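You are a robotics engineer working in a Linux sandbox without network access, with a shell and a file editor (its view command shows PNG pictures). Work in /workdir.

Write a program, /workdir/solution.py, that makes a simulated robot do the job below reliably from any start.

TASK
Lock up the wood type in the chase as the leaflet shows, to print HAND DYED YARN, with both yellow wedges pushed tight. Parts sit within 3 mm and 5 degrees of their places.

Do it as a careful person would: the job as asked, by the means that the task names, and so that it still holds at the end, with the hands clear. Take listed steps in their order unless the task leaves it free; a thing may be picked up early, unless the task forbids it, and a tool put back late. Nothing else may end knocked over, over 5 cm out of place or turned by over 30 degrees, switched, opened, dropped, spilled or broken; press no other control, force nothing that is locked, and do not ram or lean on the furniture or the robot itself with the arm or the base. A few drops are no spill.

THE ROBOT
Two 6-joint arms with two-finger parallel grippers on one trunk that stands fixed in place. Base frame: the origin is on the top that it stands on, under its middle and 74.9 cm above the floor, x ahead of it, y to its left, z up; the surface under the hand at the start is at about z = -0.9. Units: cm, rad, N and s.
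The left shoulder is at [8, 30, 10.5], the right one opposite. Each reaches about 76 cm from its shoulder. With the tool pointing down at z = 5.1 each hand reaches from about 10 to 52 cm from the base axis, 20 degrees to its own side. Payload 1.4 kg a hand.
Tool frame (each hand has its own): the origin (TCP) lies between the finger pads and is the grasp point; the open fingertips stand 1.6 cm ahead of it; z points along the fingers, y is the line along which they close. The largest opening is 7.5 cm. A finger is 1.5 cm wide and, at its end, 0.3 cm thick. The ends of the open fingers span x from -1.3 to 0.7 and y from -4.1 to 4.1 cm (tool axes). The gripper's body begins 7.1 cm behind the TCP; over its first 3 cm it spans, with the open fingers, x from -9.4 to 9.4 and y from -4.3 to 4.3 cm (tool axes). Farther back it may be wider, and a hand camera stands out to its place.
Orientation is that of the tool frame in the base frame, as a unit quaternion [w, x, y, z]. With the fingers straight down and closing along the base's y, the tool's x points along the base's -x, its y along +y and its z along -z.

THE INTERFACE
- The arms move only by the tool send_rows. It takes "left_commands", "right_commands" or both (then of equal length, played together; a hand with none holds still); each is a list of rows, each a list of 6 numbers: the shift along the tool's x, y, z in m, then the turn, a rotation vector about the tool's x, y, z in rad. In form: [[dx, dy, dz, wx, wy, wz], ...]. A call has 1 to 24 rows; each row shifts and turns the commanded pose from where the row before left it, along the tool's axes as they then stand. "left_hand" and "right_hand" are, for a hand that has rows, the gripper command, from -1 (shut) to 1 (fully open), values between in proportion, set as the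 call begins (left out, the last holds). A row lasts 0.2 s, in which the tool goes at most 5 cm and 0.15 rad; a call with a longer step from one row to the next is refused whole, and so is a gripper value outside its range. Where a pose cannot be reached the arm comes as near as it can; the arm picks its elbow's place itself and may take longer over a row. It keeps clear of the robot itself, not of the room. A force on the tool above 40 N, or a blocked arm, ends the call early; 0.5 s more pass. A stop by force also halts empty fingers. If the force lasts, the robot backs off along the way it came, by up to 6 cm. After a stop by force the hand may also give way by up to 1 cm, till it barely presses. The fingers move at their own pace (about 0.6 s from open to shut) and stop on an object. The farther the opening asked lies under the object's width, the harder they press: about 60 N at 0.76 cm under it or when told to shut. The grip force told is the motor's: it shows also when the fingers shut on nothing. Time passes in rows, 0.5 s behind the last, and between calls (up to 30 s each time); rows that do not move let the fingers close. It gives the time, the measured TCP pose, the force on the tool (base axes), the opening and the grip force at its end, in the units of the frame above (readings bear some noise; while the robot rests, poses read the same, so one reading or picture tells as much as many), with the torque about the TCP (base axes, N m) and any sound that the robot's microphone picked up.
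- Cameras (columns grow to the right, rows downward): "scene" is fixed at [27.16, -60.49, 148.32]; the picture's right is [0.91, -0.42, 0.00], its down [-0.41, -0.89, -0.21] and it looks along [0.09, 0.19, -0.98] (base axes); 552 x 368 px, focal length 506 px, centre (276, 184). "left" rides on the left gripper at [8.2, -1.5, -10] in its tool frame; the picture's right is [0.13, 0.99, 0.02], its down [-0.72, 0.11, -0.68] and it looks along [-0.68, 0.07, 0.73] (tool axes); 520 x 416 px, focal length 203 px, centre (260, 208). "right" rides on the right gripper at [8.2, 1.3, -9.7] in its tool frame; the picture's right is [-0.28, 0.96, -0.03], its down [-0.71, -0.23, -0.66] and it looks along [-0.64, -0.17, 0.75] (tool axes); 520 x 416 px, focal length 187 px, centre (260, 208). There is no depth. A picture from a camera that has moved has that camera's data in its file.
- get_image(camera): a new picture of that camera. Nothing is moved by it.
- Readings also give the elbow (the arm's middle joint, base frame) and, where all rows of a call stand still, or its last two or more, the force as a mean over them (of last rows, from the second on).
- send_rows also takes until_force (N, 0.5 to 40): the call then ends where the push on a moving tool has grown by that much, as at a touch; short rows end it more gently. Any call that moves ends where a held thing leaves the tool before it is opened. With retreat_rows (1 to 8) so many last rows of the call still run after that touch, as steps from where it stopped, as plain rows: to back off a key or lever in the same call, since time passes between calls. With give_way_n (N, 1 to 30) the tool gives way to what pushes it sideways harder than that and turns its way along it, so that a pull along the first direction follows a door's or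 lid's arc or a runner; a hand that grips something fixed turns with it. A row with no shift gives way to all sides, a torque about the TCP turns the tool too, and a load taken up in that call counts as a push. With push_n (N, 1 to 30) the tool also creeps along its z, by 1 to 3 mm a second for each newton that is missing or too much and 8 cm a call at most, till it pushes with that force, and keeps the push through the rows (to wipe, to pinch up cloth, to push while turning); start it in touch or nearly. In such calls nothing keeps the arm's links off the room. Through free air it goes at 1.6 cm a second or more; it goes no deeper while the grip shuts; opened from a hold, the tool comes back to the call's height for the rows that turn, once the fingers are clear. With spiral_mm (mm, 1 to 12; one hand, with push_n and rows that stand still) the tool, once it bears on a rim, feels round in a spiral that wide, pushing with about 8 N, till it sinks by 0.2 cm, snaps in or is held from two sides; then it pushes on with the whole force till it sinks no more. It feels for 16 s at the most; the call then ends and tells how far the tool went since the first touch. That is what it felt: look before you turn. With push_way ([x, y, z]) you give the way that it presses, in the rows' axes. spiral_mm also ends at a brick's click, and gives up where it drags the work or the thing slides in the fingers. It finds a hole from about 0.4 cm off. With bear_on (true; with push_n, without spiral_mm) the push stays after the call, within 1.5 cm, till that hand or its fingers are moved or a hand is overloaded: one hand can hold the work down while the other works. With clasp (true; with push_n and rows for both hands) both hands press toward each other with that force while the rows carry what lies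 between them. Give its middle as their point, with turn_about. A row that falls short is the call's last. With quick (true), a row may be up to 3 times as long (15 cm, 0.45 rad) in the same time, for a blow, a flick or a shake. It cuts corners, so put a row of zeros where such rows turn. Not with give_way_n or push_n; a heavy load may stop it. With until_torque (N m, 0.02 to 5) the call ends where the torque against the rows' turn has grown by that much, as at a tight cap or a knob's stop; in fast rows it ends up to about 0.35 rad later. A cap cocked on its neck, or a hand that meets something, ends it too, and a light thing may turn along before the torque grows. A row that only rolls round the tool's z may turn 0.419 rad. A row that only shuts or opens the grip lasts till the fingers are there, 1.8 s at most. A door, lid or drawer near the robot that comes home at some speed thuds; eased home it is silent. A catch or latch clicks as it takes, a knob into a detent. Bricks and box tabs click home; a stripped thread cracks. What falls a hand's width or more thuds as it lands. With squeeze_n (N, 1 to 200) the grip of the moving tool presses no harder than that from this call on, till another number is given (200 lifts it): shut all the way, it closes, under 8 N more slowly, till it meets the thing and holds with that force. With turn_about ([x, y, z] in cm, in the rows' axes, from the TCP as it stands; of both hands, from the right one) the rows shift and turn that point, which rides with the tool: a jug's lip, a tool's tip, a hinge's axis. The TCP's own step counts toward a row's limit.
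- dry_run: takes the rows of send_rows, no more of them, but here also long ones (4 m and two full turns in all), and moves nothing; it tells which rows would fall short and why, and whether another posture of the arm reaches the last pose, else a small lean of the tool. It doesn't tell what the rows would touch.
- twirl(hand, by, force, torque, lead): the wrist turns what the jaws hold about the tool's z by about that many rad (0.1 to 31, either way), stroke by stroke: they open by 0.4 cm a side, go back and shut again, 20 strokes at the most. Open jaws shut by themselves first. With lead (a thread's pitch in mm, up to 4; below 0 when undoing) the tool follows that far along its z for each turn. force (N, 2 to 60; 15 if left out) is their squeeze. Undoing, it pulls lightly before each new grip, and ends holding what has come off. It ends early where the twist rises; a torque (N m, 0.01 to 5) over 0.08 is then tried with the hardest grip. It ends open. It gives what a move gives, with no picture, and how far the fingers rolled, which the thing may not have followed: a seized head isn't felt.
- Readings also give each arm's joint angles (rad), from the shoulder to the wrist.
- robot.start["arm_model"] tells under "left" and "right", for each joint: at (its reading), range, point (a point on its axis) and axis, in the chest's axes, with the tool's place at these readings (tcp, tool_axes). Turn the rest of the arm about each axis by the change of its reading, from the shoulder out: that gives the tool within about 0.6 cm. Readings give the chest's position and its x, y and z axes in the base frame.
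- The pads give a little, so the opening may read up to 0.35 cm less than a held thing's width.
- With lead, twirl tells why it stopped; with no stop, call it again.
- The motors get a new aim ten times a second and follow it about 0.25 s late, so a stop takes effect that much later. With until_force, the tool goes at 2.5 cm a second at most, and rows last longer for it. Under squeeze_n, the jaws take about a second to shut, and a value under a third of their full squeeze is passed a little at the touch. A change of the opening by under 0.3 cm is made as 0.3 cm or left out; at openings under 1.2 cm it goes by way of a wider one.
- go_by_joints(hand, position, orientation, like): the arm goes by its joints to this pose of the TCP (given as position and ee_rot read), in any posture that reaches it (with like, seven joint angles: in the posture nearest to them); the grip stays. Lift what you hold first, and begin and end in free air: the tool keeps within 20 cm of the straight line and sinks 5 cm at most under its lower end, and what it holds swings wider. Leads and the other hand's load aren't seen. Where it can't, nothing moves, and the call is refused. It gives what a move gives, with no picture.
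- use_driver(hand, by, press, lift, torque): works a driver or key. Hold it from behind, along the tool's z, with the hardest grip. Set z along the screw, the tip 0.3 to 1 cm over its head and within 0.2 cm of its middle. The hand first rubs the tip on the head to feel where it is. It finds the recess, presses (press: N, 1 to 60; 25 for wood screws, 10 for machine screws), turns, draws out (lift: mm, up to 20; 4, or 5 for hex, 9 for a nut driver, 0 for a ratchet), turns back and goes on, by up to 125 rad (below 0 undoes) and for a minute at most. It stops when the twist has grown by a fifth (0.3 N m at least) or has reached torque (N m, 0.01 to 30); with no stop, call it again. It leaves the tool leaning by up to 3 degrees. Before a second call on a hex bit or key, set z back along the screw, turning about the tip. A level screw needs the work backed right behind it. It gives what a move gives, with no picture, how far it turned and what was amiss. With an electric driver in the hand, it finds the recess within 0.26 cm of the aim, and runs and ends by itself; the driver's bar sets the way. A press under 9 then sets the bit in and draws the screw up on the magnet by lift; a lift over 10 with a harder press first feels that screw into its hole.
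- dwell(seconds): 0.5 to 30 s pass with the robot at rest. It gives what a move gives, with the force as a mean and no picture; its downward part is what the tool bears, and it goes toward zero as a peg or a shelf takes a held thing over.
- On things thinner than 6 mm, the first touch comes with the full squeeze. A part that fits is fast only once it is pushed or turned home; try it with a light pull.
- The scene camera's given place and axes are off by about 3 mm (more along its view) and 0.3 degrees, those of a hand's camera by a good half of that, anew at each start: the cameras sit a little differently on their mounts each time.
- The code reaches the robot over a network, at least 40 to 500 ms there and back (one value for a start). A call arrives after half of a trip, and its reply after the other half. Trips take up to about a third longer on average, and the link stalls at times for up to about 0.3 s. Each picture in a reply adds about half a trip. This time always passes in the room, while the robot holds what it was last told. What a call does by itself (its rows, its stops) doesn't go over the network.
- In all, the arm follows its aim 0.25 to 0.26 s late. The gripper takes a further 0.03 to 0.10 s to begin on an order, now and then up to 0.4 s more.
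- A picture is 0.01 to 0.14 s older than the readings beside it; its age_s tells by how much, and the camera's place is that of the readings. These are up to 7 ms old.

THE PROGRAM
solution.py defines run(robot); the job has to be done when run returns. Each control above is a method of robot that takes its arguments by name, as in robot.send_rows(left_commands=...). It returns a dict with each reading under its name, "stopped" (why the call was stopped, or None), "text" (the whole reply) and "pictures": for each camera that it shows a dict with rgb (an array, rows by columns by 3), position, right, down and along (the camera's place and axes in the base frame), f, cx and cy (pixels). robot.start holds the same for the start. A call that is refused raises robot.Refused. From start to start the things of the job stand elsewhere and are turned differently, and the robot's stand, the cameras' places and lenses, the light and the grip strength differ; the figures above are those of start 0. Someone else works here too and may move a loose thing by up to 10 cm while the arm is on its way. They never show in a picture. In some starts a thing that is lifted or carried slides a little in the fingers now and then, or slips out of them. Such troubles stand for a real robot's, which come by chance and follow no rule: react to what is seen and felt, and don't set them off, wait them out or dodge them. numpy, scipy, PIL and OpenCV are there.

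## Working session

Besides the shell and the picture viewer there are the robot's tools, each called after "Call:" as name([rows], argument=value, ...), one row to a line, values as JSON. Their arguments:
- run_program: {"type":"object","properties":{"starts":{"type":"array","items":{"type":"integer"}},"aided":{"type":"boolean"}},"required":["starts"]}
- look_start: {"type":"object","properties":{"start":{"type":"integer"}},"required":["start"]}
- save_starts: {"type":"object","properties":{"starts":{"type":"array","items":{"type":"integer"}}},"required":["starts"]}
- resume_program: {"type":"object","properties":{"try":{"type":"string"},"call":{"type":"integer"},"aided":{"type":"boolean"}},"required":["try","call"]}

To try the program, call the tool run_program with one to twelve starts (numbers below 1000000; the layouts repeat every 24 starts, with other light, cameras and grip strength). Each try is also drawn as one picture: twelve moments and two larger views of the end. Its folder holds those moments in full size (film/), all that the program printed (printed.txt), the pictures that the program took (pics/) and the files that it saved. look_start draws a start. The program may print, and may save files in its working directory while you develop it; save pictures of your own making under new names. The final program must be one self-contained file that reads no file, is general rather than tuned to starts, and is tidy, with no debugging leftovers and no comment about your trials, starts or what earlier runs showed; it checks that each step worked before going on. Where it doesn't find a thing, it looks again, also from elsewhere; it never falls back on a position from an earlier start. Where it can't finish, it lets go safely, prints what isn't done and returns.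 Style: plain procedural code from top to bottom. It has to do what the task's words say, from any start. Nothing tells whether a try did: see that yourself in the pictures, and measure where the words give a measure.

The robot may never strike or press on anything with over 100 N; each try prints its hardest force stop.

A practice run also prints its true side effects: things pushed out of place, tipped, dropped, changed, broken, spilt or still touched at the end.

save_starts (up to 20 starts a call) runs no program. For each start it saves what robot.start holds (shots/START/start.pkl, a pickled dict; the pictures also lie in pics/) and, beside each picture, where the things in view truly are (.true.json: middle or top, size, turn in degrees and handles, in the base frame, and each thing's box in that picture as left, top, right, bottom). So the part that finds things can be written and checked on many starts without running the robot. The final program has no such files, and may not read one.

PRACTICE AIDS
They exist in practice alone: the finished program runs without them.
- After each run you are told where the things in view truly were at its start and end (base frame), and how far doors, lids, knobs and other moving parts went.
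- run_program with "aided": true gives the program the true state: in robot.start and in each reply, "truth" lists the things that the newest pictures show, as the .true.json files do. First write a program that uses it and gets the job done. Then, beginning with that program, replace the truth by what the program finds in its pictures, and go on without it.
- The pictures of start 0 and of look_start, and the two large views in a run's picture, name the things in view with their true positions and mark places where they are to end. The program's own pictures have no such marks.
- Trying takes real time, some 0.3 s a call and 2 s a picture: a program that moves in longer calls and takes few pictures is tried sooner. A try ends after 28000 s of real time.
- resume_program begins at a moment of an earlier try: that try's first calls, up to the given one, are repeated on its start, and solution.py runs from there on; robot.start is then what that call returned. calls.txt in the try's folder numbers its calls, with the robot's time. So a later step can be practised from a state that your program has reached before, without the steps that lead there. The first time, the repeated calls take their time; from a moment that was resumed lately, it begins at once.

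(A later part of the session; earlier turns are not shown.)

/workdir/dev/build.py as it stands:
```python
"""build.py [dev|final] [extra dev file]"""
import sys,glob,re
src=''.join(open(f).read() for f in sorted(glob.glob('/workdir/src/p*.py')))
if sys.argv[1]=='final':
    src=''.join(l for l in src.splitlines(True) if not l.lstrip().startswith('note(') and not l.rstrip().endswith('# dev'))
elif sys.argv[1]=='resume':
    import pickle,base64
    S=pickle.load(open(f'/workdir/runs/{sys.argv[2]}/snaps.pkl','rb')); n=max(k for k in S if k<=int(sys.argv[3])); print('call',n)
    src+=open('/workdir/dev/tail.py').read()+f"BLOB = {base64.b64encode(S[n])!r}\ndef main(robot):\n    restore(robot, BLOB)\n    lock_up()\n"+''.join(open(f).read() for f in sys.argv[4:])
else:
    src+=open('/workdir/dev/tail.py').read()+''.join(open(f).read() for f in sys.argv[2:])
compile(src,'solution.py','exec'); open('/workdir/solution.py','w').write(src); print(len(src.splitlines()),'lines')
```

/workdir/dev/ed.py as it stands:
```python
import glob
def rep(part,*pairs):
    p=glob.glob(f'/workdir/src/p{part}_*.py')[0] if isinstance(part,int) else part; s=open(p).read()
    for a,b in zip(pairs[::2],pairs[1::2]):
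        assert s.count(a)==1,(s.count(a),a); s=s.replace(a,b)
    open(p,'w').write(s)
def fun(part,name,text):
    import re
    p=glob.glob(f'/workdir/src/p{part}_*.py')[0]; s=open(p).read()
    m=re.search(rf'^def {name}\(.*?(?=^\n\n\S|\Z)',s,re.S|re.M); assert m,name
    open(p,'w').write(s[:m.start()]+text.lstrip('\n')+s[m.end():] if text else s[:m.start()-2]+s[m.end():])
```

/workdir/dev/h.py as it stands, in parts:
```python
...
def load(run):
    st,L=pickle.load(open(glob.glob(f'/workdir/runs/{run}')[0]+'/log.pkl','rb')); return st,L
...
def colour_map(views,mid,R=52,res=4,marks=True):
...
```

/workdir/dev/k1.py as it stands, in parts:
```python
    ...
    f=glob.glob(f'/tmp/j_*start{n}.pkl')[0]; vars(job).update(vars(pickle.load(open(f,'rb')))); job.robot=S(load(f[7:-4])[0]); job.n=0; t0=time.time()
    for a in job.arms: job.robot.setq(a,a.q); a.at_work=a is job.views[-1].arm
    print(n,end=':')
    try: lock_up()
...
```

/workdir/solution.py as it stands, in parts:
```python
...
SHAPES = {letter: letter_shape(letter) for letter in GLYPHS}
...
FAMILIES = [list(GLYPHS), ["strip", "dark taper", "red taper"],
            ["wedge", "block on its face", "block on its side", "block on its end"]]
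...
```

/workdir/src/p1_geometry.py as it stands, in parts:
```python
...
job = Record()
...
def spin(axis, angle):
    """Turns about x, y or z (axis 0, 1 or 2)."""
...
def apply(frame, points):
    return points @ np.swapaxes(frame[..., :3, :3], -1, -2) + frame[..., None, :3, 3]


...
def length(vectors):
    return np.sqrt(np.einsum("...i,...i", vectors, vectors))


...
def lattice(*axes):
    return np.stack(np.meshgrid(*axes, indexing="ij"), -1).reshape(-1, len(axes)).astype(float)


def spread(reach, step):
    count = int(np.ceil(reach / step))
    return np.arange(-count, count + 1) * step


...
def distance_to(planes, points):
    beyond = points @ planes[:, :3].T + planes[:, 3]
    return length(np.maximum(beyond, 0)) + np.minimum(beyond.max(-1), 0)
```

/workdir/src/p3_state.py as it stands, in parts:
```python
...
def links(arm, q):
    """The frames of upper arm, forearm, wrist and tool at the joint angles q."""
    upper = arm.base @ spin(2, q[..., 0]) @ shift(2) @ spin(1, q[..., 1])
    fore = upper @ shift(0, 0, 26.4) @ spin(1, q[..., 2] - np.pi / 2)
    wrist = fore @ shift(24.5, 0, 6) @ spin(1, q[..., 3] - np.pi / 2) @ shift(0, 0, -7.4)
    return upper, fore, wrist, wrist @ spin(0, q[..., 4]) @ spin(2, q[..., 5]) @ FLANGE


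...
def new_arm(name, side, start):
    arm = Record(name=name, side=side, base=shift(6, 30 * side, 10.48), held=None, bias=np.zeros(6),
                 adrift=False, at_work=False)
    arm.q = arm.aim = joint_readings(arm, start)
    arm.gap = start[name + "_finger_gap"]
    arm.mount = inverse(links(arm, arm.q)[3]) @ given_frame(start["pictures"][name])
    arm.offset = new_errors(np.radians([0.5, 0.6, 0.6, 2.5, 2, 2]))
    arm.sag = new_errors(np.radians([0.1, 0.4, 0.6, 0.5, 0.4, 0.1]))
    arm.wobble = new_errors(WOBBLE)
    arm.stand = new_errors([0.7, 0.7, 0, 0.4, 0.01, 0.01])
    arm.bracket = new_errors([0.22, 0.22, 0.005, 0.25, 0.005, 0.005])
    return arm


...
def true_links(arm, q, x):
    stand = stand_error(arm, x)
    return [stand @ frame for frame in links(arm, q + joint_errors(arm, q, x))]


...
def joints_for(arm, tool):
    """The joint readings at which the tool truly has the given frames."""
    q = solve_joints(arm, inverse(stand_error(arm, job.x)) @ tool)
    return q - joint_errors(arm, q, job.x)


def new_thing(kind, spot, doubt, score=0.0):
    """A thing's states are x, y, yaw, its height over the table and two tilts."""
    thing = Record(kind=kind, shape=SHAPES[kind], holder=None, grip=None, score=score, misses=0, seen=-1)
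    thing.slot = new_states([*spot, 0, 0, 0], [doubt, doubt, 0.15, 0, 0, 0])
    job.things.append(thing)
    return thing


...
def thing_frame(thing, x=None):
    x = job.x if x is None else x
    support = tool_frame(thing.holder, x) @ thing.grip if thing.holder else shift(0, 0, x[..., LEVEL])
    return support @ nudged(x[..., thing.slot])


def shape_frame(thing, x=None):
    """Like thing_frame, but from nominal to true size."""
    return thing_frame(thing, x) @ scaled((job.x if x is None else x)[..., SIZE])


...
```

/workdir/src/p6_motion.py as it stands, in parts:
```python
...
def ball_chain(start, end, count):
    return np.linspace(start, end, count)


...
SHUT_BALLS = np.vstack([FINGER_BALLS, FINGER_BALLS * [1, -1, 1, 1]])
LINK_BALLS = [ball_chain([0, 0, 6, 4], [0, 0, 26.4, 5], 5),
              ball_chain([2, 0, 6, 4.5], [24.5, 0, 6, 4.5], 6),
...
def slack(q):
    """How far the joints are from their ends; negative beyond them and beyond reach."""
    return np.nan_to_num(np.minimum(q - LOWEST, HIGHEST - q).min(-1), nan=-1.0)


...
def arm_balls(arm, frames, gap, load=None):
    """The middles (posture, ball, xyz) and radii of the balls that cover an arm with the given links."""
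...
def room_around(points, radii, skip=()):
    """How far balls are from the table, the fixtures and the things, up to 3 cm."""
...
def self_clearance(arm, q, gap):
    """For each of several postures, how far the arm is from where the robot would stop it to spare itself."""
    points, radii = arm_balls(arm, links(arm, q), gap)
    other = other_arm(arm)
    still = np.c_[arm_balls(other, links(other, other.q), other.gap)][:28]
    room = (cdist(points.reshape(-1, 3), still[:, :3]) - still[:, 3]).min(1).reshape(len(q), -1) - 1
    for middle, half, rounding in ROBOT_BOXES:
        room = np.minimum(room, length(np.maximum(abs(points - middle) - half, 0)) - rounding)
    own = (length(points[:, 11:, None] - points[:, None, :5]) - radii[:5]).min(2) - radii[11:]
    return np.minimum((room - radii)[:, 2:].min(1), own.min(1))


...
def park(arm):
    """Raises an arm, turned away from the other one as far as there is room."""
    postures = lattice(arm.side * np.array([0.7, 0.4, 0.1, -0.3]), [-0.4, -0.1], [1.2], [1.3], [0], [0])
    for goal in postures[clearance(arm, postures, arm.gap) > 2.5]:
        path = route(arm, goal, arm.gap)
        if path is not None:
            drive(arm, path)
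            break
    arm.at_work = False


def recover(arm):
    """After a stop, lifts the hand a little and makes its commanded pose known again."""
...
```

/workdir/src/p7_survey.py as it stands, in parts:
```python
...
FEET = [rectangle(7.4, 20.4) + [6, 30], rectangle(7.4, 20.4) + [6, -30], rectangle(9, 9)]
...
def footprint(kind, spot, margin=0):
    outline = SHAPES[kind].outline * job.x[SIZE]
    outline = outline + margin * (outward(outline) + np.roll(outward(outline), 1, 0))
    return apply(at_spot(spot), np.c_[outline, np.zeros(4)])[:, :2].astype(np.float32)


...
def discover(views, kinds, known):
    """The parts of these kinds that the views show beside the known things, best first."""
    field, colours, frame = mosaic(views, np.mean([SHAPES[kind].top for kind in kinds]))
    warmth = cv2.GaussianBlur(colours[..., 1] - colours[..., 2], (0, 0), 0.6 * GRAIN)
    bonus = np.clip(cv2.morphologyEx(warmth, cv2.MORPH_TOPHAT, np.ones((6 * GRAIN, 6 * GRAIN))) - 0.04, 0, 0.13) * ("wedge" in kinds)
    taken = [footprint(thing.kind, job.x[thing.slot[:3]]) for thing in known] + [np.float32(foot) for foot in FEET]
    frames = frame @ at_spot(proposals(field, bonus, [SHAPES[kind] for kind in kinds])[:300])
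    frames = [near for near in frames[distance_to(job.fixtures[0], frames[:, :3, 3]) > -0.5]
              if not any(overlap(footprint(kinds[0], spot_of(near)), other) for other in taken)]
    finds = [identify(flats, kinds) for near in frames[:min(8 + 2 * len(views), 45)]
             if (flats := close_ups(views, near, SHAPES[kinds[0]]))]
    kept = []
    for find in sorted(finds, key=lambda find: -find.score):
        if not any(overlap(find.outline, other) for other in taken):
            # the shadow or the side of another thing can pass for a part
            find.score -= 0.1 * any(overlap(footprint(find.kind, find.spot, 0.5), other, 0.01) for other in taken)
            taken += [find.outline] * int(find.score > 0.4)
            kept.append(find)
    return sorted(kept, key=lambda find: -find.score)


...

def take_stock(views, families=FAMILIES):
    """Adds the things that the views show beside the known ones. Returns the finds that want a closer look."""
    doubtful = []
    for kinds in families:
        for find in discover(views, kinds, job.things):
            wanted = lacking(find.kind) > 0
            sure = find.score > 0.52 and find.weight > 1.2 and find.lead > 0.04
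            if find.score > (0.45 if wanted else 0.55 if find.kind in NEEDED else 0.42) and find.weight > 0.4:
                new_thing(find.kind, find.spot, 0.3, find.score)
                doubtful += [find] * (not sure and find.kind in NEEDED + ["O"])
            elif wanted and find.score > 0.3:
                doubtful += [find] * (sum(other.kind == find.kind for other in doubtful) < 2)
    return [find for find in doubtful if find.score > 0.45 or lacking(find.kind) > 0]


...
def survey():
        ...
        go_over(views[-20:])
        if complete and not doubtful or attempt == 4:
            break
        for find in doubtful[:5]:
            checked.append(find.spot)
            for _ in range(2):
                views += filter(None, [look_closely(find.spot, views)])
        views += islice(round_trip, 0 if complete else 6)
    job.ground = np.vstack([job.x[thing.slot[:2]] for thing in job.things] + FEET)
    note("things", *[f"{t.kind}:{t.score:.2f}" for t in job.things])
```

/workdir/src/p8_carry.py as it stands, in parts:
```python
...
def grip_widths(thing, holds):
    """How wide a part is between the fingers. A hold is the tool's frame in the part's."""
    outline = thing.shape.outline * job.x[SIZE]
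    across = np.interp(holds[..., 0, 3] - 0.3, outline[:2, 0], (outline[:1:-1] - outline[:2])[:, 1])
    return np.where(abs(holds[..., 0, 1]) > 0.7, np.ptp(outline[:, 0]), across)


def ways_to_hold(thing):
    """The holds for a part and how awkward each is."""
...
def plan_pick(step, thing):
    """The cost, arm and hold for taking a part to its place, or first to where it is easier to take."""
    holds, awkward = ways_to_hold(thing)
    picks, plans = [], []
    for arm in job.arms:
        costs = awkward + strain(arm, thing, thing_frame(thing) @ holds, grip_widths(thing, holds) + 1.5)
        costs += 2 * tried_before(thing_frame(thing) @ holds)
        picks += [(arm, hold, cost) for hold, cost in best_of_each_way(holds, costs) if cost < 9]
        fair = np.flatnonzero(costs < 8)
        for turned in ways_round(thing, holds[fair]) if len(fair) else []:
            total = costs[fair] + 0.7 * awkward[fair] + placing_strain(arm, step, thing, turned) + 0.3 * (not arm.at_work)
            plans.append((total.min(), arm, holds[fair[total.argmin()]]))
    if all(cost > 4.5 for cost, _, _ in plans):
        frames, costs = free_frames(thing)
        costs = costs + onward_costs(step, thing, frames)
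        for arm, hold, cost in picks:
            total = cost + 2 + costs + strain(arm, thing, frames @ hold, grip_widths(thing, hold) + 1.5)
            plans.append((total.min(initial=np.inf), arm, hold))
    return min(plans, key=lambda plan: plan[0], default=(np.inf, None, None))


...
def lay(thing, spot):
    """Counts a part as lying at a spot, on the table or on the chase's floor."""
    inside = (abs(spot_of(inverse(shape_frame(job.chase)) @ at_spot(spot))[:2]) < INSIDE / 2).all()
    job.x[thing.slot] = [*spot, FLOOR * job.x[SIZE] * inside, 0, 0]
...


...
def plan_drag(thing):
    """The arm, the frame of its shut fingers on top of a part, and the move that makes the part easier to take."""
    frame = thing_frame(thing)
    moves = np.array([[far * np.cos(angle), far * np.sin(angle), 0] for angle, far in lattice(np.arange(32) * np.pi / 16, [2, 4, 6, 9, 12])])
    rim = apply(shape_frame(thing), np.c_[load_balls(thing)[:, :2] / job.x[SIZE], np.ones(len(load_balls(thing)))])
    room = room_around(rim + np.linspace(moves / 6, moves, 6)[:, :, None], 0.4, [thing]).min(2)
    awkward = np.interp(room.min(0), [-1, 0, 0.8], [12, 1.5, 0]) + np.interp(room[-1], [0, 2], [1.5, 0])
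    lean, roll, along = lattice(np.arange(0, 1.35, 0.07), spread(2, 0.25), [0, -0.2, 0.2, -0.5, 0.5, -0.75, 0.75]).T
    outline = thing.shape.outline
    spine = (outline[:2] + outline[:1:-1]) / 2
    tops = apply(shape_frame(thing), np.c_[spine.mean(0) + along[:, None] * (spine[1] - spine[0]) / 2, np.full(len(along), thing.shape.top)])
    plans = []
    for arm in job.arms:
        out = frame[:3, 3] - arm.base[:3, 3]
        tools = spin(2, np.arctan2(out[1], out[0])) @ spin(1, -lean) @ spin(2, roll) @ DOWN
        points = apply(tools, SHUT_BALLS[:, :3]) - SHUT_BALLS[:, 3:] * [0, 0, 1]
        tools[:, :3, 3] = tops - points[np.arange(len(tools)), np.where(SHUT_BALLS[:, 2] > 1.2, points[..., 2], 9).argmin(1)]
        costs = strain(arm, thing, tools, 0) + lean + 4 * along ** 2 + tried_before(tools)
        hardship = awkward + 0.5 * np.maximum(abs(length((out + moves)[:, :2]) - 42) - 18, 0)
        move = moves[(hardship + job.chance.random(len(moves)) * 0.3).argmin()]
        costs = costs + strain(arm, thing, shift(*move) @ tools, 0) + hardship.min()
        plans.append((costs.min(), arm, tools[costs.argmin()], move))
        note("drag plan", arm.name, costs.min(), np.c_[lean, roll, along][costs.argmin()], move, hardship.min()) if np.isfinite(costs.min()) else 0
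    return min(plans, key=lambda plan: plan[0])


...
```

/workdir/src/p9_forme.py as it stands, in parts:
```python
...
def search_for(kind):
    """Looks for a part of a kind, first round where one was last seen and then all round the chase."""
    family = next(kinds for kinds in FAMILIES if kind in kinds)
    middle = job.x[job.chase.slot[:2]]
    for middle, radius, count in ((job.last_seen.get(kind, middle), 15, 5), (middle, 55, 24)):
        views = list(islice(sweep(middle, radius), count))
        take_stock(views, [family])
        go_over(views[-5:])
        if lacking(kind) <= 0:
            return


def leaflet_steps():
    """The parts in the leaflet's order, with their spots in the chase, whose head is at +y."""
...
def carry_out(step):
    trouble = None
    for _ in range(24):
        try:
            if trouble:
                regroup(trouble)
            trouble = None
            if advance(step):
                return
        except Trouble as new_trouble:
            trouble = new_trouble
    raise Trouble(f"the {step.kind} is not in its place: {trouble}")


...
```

```bash
cd /workdir && sed -i 's/job.robot.setq(a,a.q);/job.robot.setq(a,a.q); a.aim=a.q;/' dev/k1.py && python - <<'E'
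exec(open('dev/ed.py').read())
rep(9,'''    job.ground = np.vstack([job.x[thing.slot[:2]] for thing in job.things] + FEET)
    job.steps, job.failed, job.last_seen = leaflet_steps(), [], {}
''','')
rep('dev/k1.py',"    print(n,end=':')","    job.ground = np.vstack([job.x[thing.slot[:2]] for thing in job.things] + FEET); job.steps, job.failed, job.last_seen = leaflet_steps(), [], {}\n    for t in job.things: t.shape=SHAPES[t.kind]\n    print(n,end=':')")
E
python dev/build.py resume 017_start28 400 2>&1 | tail -1; python - <<'E'
exec(open('dev/h.py').read())
ims=[]
for n in (38,46):
    f=glob.glob(f'/tmp/j_*start{n}.pkl')[0]; vars(job).update(vars(pickle.load(open(f,'rb'))))
    im=colour_map(job.views,np.array([35,0.]),R=60,res=5)
    P=lattice(spread(60,.2)[::-1],spread(60,.2),[0])[:,[1,0,2]]+[35,0,1]; d=np.min([distance_to(p,P) for p in job.fixtures],0); im[(abs(d)<.15).reshape(im.shape[:2])]=(255,0,0); ims.append(im)
    print([(t.kind,job.x[t.slot[:2]].round()) for t in job.things if t.kind in ('A','strip','E','dark taper')])
cv2.imwrite('v/a.png',np.hstack(ims)[...,::-1])
E
```

```text
FileNotFoundError: [Errno 2] No such file or directory: '/workdir/runs/017_start28/snaps.pkl'
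[('E', array([39., 24.])), ('A', array([14.,  1.])), ('A', array([75., 26.])), ('dark taper', array([61., 25.])), ('strip', array([58.,  8.])), ('strip', array([74., 15.]))]
[('E', array([ 38., -32.])), ('A', array([21., 23.])), ('A', array([37., 16.])), ('dark taper', array([ 50., -32.])), ('strip', array([ 24., -33.])), ('strip', array([ 17., -48.]))]
```

View /workdir/v/a.png

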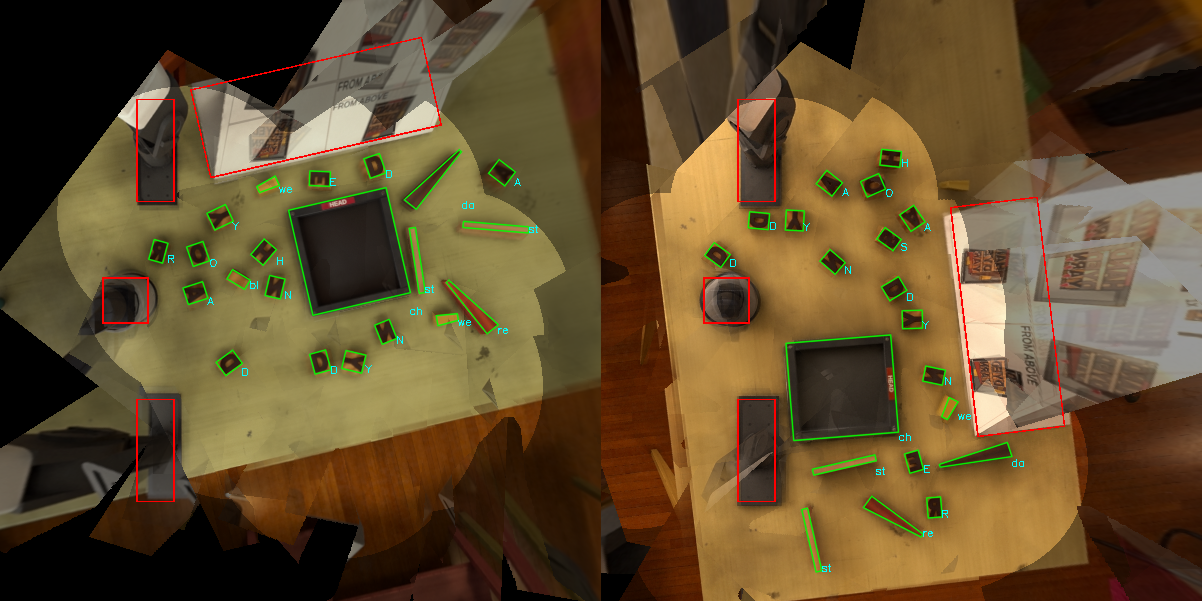

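```bash
cd /workdir && cat > /tmp/t.py <<'E'
exec(open('dev/h.py').read())
def ld(n):
    f=glob.glob(f'/tmp/j_*start{n}.pkl')[0]; vars(job).update(vars(pickle.load(open(f,'rb')))); job.failed=[]
ld(38)
A=[t for t in job.things if t.kind=='A'][1]; job.things=[t for t in job.things if t.kind!='strip']
job.arms[1].q=np.array([-.7,-.4,1.2,1.3,0,0])
s0=strain
def strain(arm,thing,tools,gaps):
    c=s0(arm,thing,tools,gaps); q=joints_for(arm,tools); ok=slack(q)>.03
    if ok.any():
        g=np.max(gaps); P,R=arm_balls(arm,true_links(arm,q[ok],job.x),g); r=room_around(P,R,[thing]); sc=self_clearance(arm,q[ok],g); i=np.minimum(r.min(1),2*sc).argmax()
        print(arm.name,ok.sum(),'best room',r[i].min(),'ball',r[i].argmin(),P[i,r[i].argmin()],'self',sc[i],q[ok][i],'cost',c.min())
    return c
plan_drag(A)
ld(46); job.arms[0].q=np.array([.7,-.4,1.2,1.3,0,0])
for t in job.things:
    if t.kind in('E','strip','dark taper'):
        h,a=ways_to_hold(t); print(t.kind); c=strain(job.arms[1],t,thing_frame(t)@h,grip_widths(t,h)+1.5); print((c+a).min())
E
python /tmp/t.py
```

```text
left 923 best room -0.10273936273635798 ball 0 [12.88 28.76 13.81] self 5.939242000860135 [-0.18  0.98  1.31 -0.26  0.1  -1.45] cost inf
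left 1443 best room 1.7177174287314578 ball 0 [11.54 27.95 15.03] self 5.58109299165111 [-0.35  0.71  1.68 -0.21  0.24 -1.33] cost 0.0
right 177 best room 1.858557984707653 ball 21 [58.35  9.59  4.11] self 6.310179316772755 [ 0.61  1.39  0.48  0.08  0.05 -1.22] cost 0.0
E
right 679 best room 0.5531547703900848 ball 28 [ 34.83 -33.42   0.24] self 5.488909969916472 [ 0.23  0.24  2.12  0.8  -0.32  1.66] cost 0.0
0.023045203487919386
dark taper
right 271 best room 0.8096077576788856 ball 28 [ 43.33 -30.46   0.49] self 5.828341841121691 [-0.04  0.76  1.24  1.29  0.    0.31] cost 0.0
0.32115098087909294
strip
right 814 best room 0.5499630882112063 ball 28 [ 29.01 -30.12   0.23] self 5.554660332456031 [ 0.    0.34  1.95  1.12 -0.02  0.26] cost 0.00027702954695674187
0.05006138345254661
strip
right 751 best room 0.5496955072391287 ball 28 [ 19.85 -53.36   0.23] self 5.7308225828709904 [-1.15  0.46  1.78  1.18  0.08 -0.15] cost 0.0018545464358423747
0.023791116631900033
```

```bash
cd /workdir && python - <<'E'
exec(open('dev/ed.py').read())
rep(6,'ball_chain([0, 0, 6, 4], [0, 0, 26.4, 5], 5)','np.c_[ball_chain([0, 0, 6], [0, 0, 26.4], 5), [3.5, 3.2, 3.2, 3.8, 5]]',
'links(other, other.q), other.gap)','links(other, other.parked), other.gap)','- radii[:5]).min(2) - radii[11:]','- radii[:5]).min(2) - radii[11:] - 0.8',
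'''    arm.at_work = False


def recover''','''    arm.at_work, arm.parked = False, arm.q


def recover''')
rep(3,'arm.q = arm.aim = joint','arm.q = arm.aim = arm.parked = joint')
rep(8,'''    lean, roll, along = lattice(np.arange(0, 1.35, 0.07), spread(2, 0.25), [0, -0.2, 0.2, -0.5, 0.5, -0.75, 0.75]).T
    outline = thing.shape.outline
    spine = (outline[:2] + outline[:1:-1]) / 2
    tops = apply(shape_frame(thing), np.c_[spine.mean(0) + along[:, None] * (spine[1] - spine[0]) / 2, np.full(len(along), thing.shape.top)])
''','''    yaw, lean, roll = job.chance.uniform([-0.4, 0, -2.1], [0.4, 1.35, 2.1], (4000, 3)).T
    face = thing.shape.face[distance_to(thing.shape.solids[0][:4], thing.shape.face) < -0.5]
    face = job.chance.choice(face, 4000) * [1, 1, 0]
    tops, off_middle = apply(shape_frame(thing), face + [0, 0, thing.shape.top]), length(face) / length(thing.shape.outline).max()
''','spin(2, np.arctan2(out[1], out[0])) @','spin(2, np.arctan2(out[1], out[0]) + yaw) @','4 * along ** 2 + tried','5 * off_middle ** 2 + tried','np.flatnonzero(costs < 8)','np.flatnonzero(costs < 9)')
rep('dev/k1.py','a.aim=a.q;','a.aim=a.q; a.parked=np.array([.7*a.side,-.4,1.2,1.3,0,0]);')
E
(python dev/k1.py 0 2 12 > /tmp/o1 & python dev/k1.py 33 38 46 > /tmp/o2; wait); cat /tmp/o1 /tmp/o2
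```

```text
0: Dr0.3 Nr1.4 Ar0.4 Hr0.4 strir1.1 Dr0.3 Er6.8> Er0.8 Yr0.5 Dr4.5> Dr0.9 strir1.7 Nr3.7 Rr0.8 Ar0.662, in <genexpr>
    cost, arm, tool, move, thing = min(((*plan_drag(thing), thing) for thing in loose), key=lambda plan: plan[0])
                                          ~~~~~~~~~^^^^^^^
  File "/workdir/src/p8_carry.py", line 284, in plan_drag
    note("drag plan", arm.name, costs.min(), np.c_[lean, roll, along][costs.argmin()], move, hardship.min()) if np.isfinite(costs.min()) else 0
                                                               ^^^^^
NameError: name 'along' is not defined
 calls 281 rows 2874 10s
2: Dl0.2 Nl0.2 Al0.6 Hr0.9 strir0.6 Dl0.7 El0.7 Yl0.5 Dr7.2> Dr0.9 strir0.5 Nl1.0 Rl1.1 Al0.6 no Y darkr1.9(p4.7) red r3.7> red l1.4(p5.3) wedgr2.1 wedgr1.8(p2.3) calls 398 rows 4216 24s
12: Dl0.6 Nl0.6 Al0.2 Hl0.9 stril5.0 Dl1.4 El0.2 Yl1.062, in <genexpr>
    cost, arm, tool, move, thing = min(((*plan_drag(thing), thing) for thing in loose), key=lambda plan: plan[0])
                                          ~~~~~~~~~^^^^^^^
  File "/workdir/src/p8_carry.py", line 284, in plan_drag
    note("drag plan", arm.name, costs.min(), np.c_[lean, roll, along][costs.argmin()], move, hardship.min()) if np.isfinite(costs.min()) else 0
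                                                               ^^^^^
NameError: name 'along' is not defined
 calls 157 rows 1566 6s
33: Dr0.1 Nr0.4 Ar0.8 Hr0.4 strir1.4 Dr0.1 Er1.1 Yr0.7 Dl4.2> Dr1.4 strir0.6 Nl0.3 Rr1.4 Ar2.1 Yr3.3 darkr4.1> darkr1.1(p4.5) red r1.8(p5.2) wedgr1.2 wedgr3.5 calls 425 rows 4525 22s
38: Dl0.8 Nl0.5 Al0.3 Hl0.5 stril4.2 Dl1.1 El1.4 Yl0.1 Dl3.8 stril9.0> stril0.3 Nr1.8 Rl1.362, in <genexpr>
    cost, arm, tool, move, thing = min(((*plan_drag(thing), thing) for thing in loose), key=lambda plan: plan[0])
                                          ~~~~~~~~~^^^^^^^
  File "/workdir/src/p8_carry.py", line 284, in plan_drag
    note("drag plan", arm.name, costs.min(), np.c_[lean, roll, along][costs.argmin()], move, hardship.min()) if np.isfinite(costs.min()) else 0
                                                               ^^^^^
NameError: name 'along' is not defined
 calls 257 rows 2722 10s
46: Dr0.2 Nr0.2 Al1.5 Hl1.9 strir1.4 Dl0.5 Er1.4 Yr0.7 Dl6.1> Dr0.6 strir1.3 Nr0.0 Rr1.5 Ar2.2 Yr0.7 darkr5.0> darkr2.2(p6.2) red r5.4> red r3.2(p6.6) wedgr1.8(p4.5) no wedge(p3.3) calls 408 rows 4316 23s
```

```bash
cd /workdir && sed -i 's/np.c_\[lean, roll, along\]/np.c_[yaw, lean, roll, off_middle]/' src/p8_carry.py && python - <<'E'
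exec(open('dev/ed.py').read())
rep(9,'for _ in range(24):','for _ in range(30):')
rep(7,'''    taken = [footprint(thing.kind, job.x[thing.slot[:3]]) for thing in known] + [np.float32(foot) for foot in FEET]
''','''    taken = [footprint(thing.kind, job.x[thing.slot[:3]]) for thing in known] + [np.float32(foot) for foot in FEET]
''',
'''def take_stock(views, families=FAMILIES):''','''def take_stock(views, families=FAMILIES, but=None):''',
'for find in discover(views, kinds, job.things):','for find in discover(views, kinds, [thing for thing in job.things if thing is not but]):',
'                new_thing(find.kind, find.spot, 0.3, find.score)','                lay(new_thing(find.kind, find.spot, 0.3, find.score), find.spot)')
rep(9,'take_stock(views, [family])','take_stock(views, [family], job.chase)')
E
(python dev/k1.py 0 12 > /tmp/o1 & python dev/k1.py 38 > /tmp/o2; wait); cat /tmp/o1 /tmp/o2; python dev/build.py dev
```

```text
0: Dr0.3 Nr1.4 Ar0.4 Hr0.4 strir1.1 Dr0.3 Er6.8> Er0.8 Yr0.5 Dr4.5> Dr0.9 strir1.7 Nr3.7 Rr0.8 Ar0.6 DRAG Yr5.4 darkr4.8(p5.8) DRAG red r8.2> red r1.3(p5.3) wedgr1.4 wedgr2.0(p2.2) calls 429 rows 4417 17s
12: Dl0.6 Nl0.6 Al0.2 Hl0.9 stril5.0 Dl1.4 El0.2 Yl1.0 DRAG Dl6.8> Dl0.3 stril6.2 DRAG Nl3.0 Rl0.4 Al1.2 Yl1.0 darkl7.1> darkl2.6(p3.4) no red taper wedgl1.7 wedgl1.8src/p9_forme.py", line 7, in off_place
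    off = spot_of(inverse(in_chase([*step.spot[:2], 0])) @ thing_frame(step.thing))
                                                           ~~~~~~~~~~~^^^^^^^^^^^^
  File "/workdir/src/p3_state.py", line 126, in thing_frame
    support = tool_frame(thing.holder, x) @ thing.grip if thing.holder else shift(0, 0, x[..., LEVEL])
                                                          ^^^^^^^^^^^^
AttributeError: 'NoneType' object has no attribute 'holder'
 calls 391 rows 3969 16s
38: Dl0.8 Nl0.5 Al0.3 Hl0.5 stril4.2 Dl1.1 El1.4 Yl0.1 Dl3.8 stril9.0> stril0.3 Nr1.8 Rl1.3 DRAG Al6.3 Yr4.3> Yl1.7 darkl5.8> darkl1.8(p6.1) red l12.8> red r4.5(p6.7) wedgl4.1> wedgl2.1 wedgr7.6> wedgl3.0(p3.5) calls 482 rows 5057 18s
1900 lines
```

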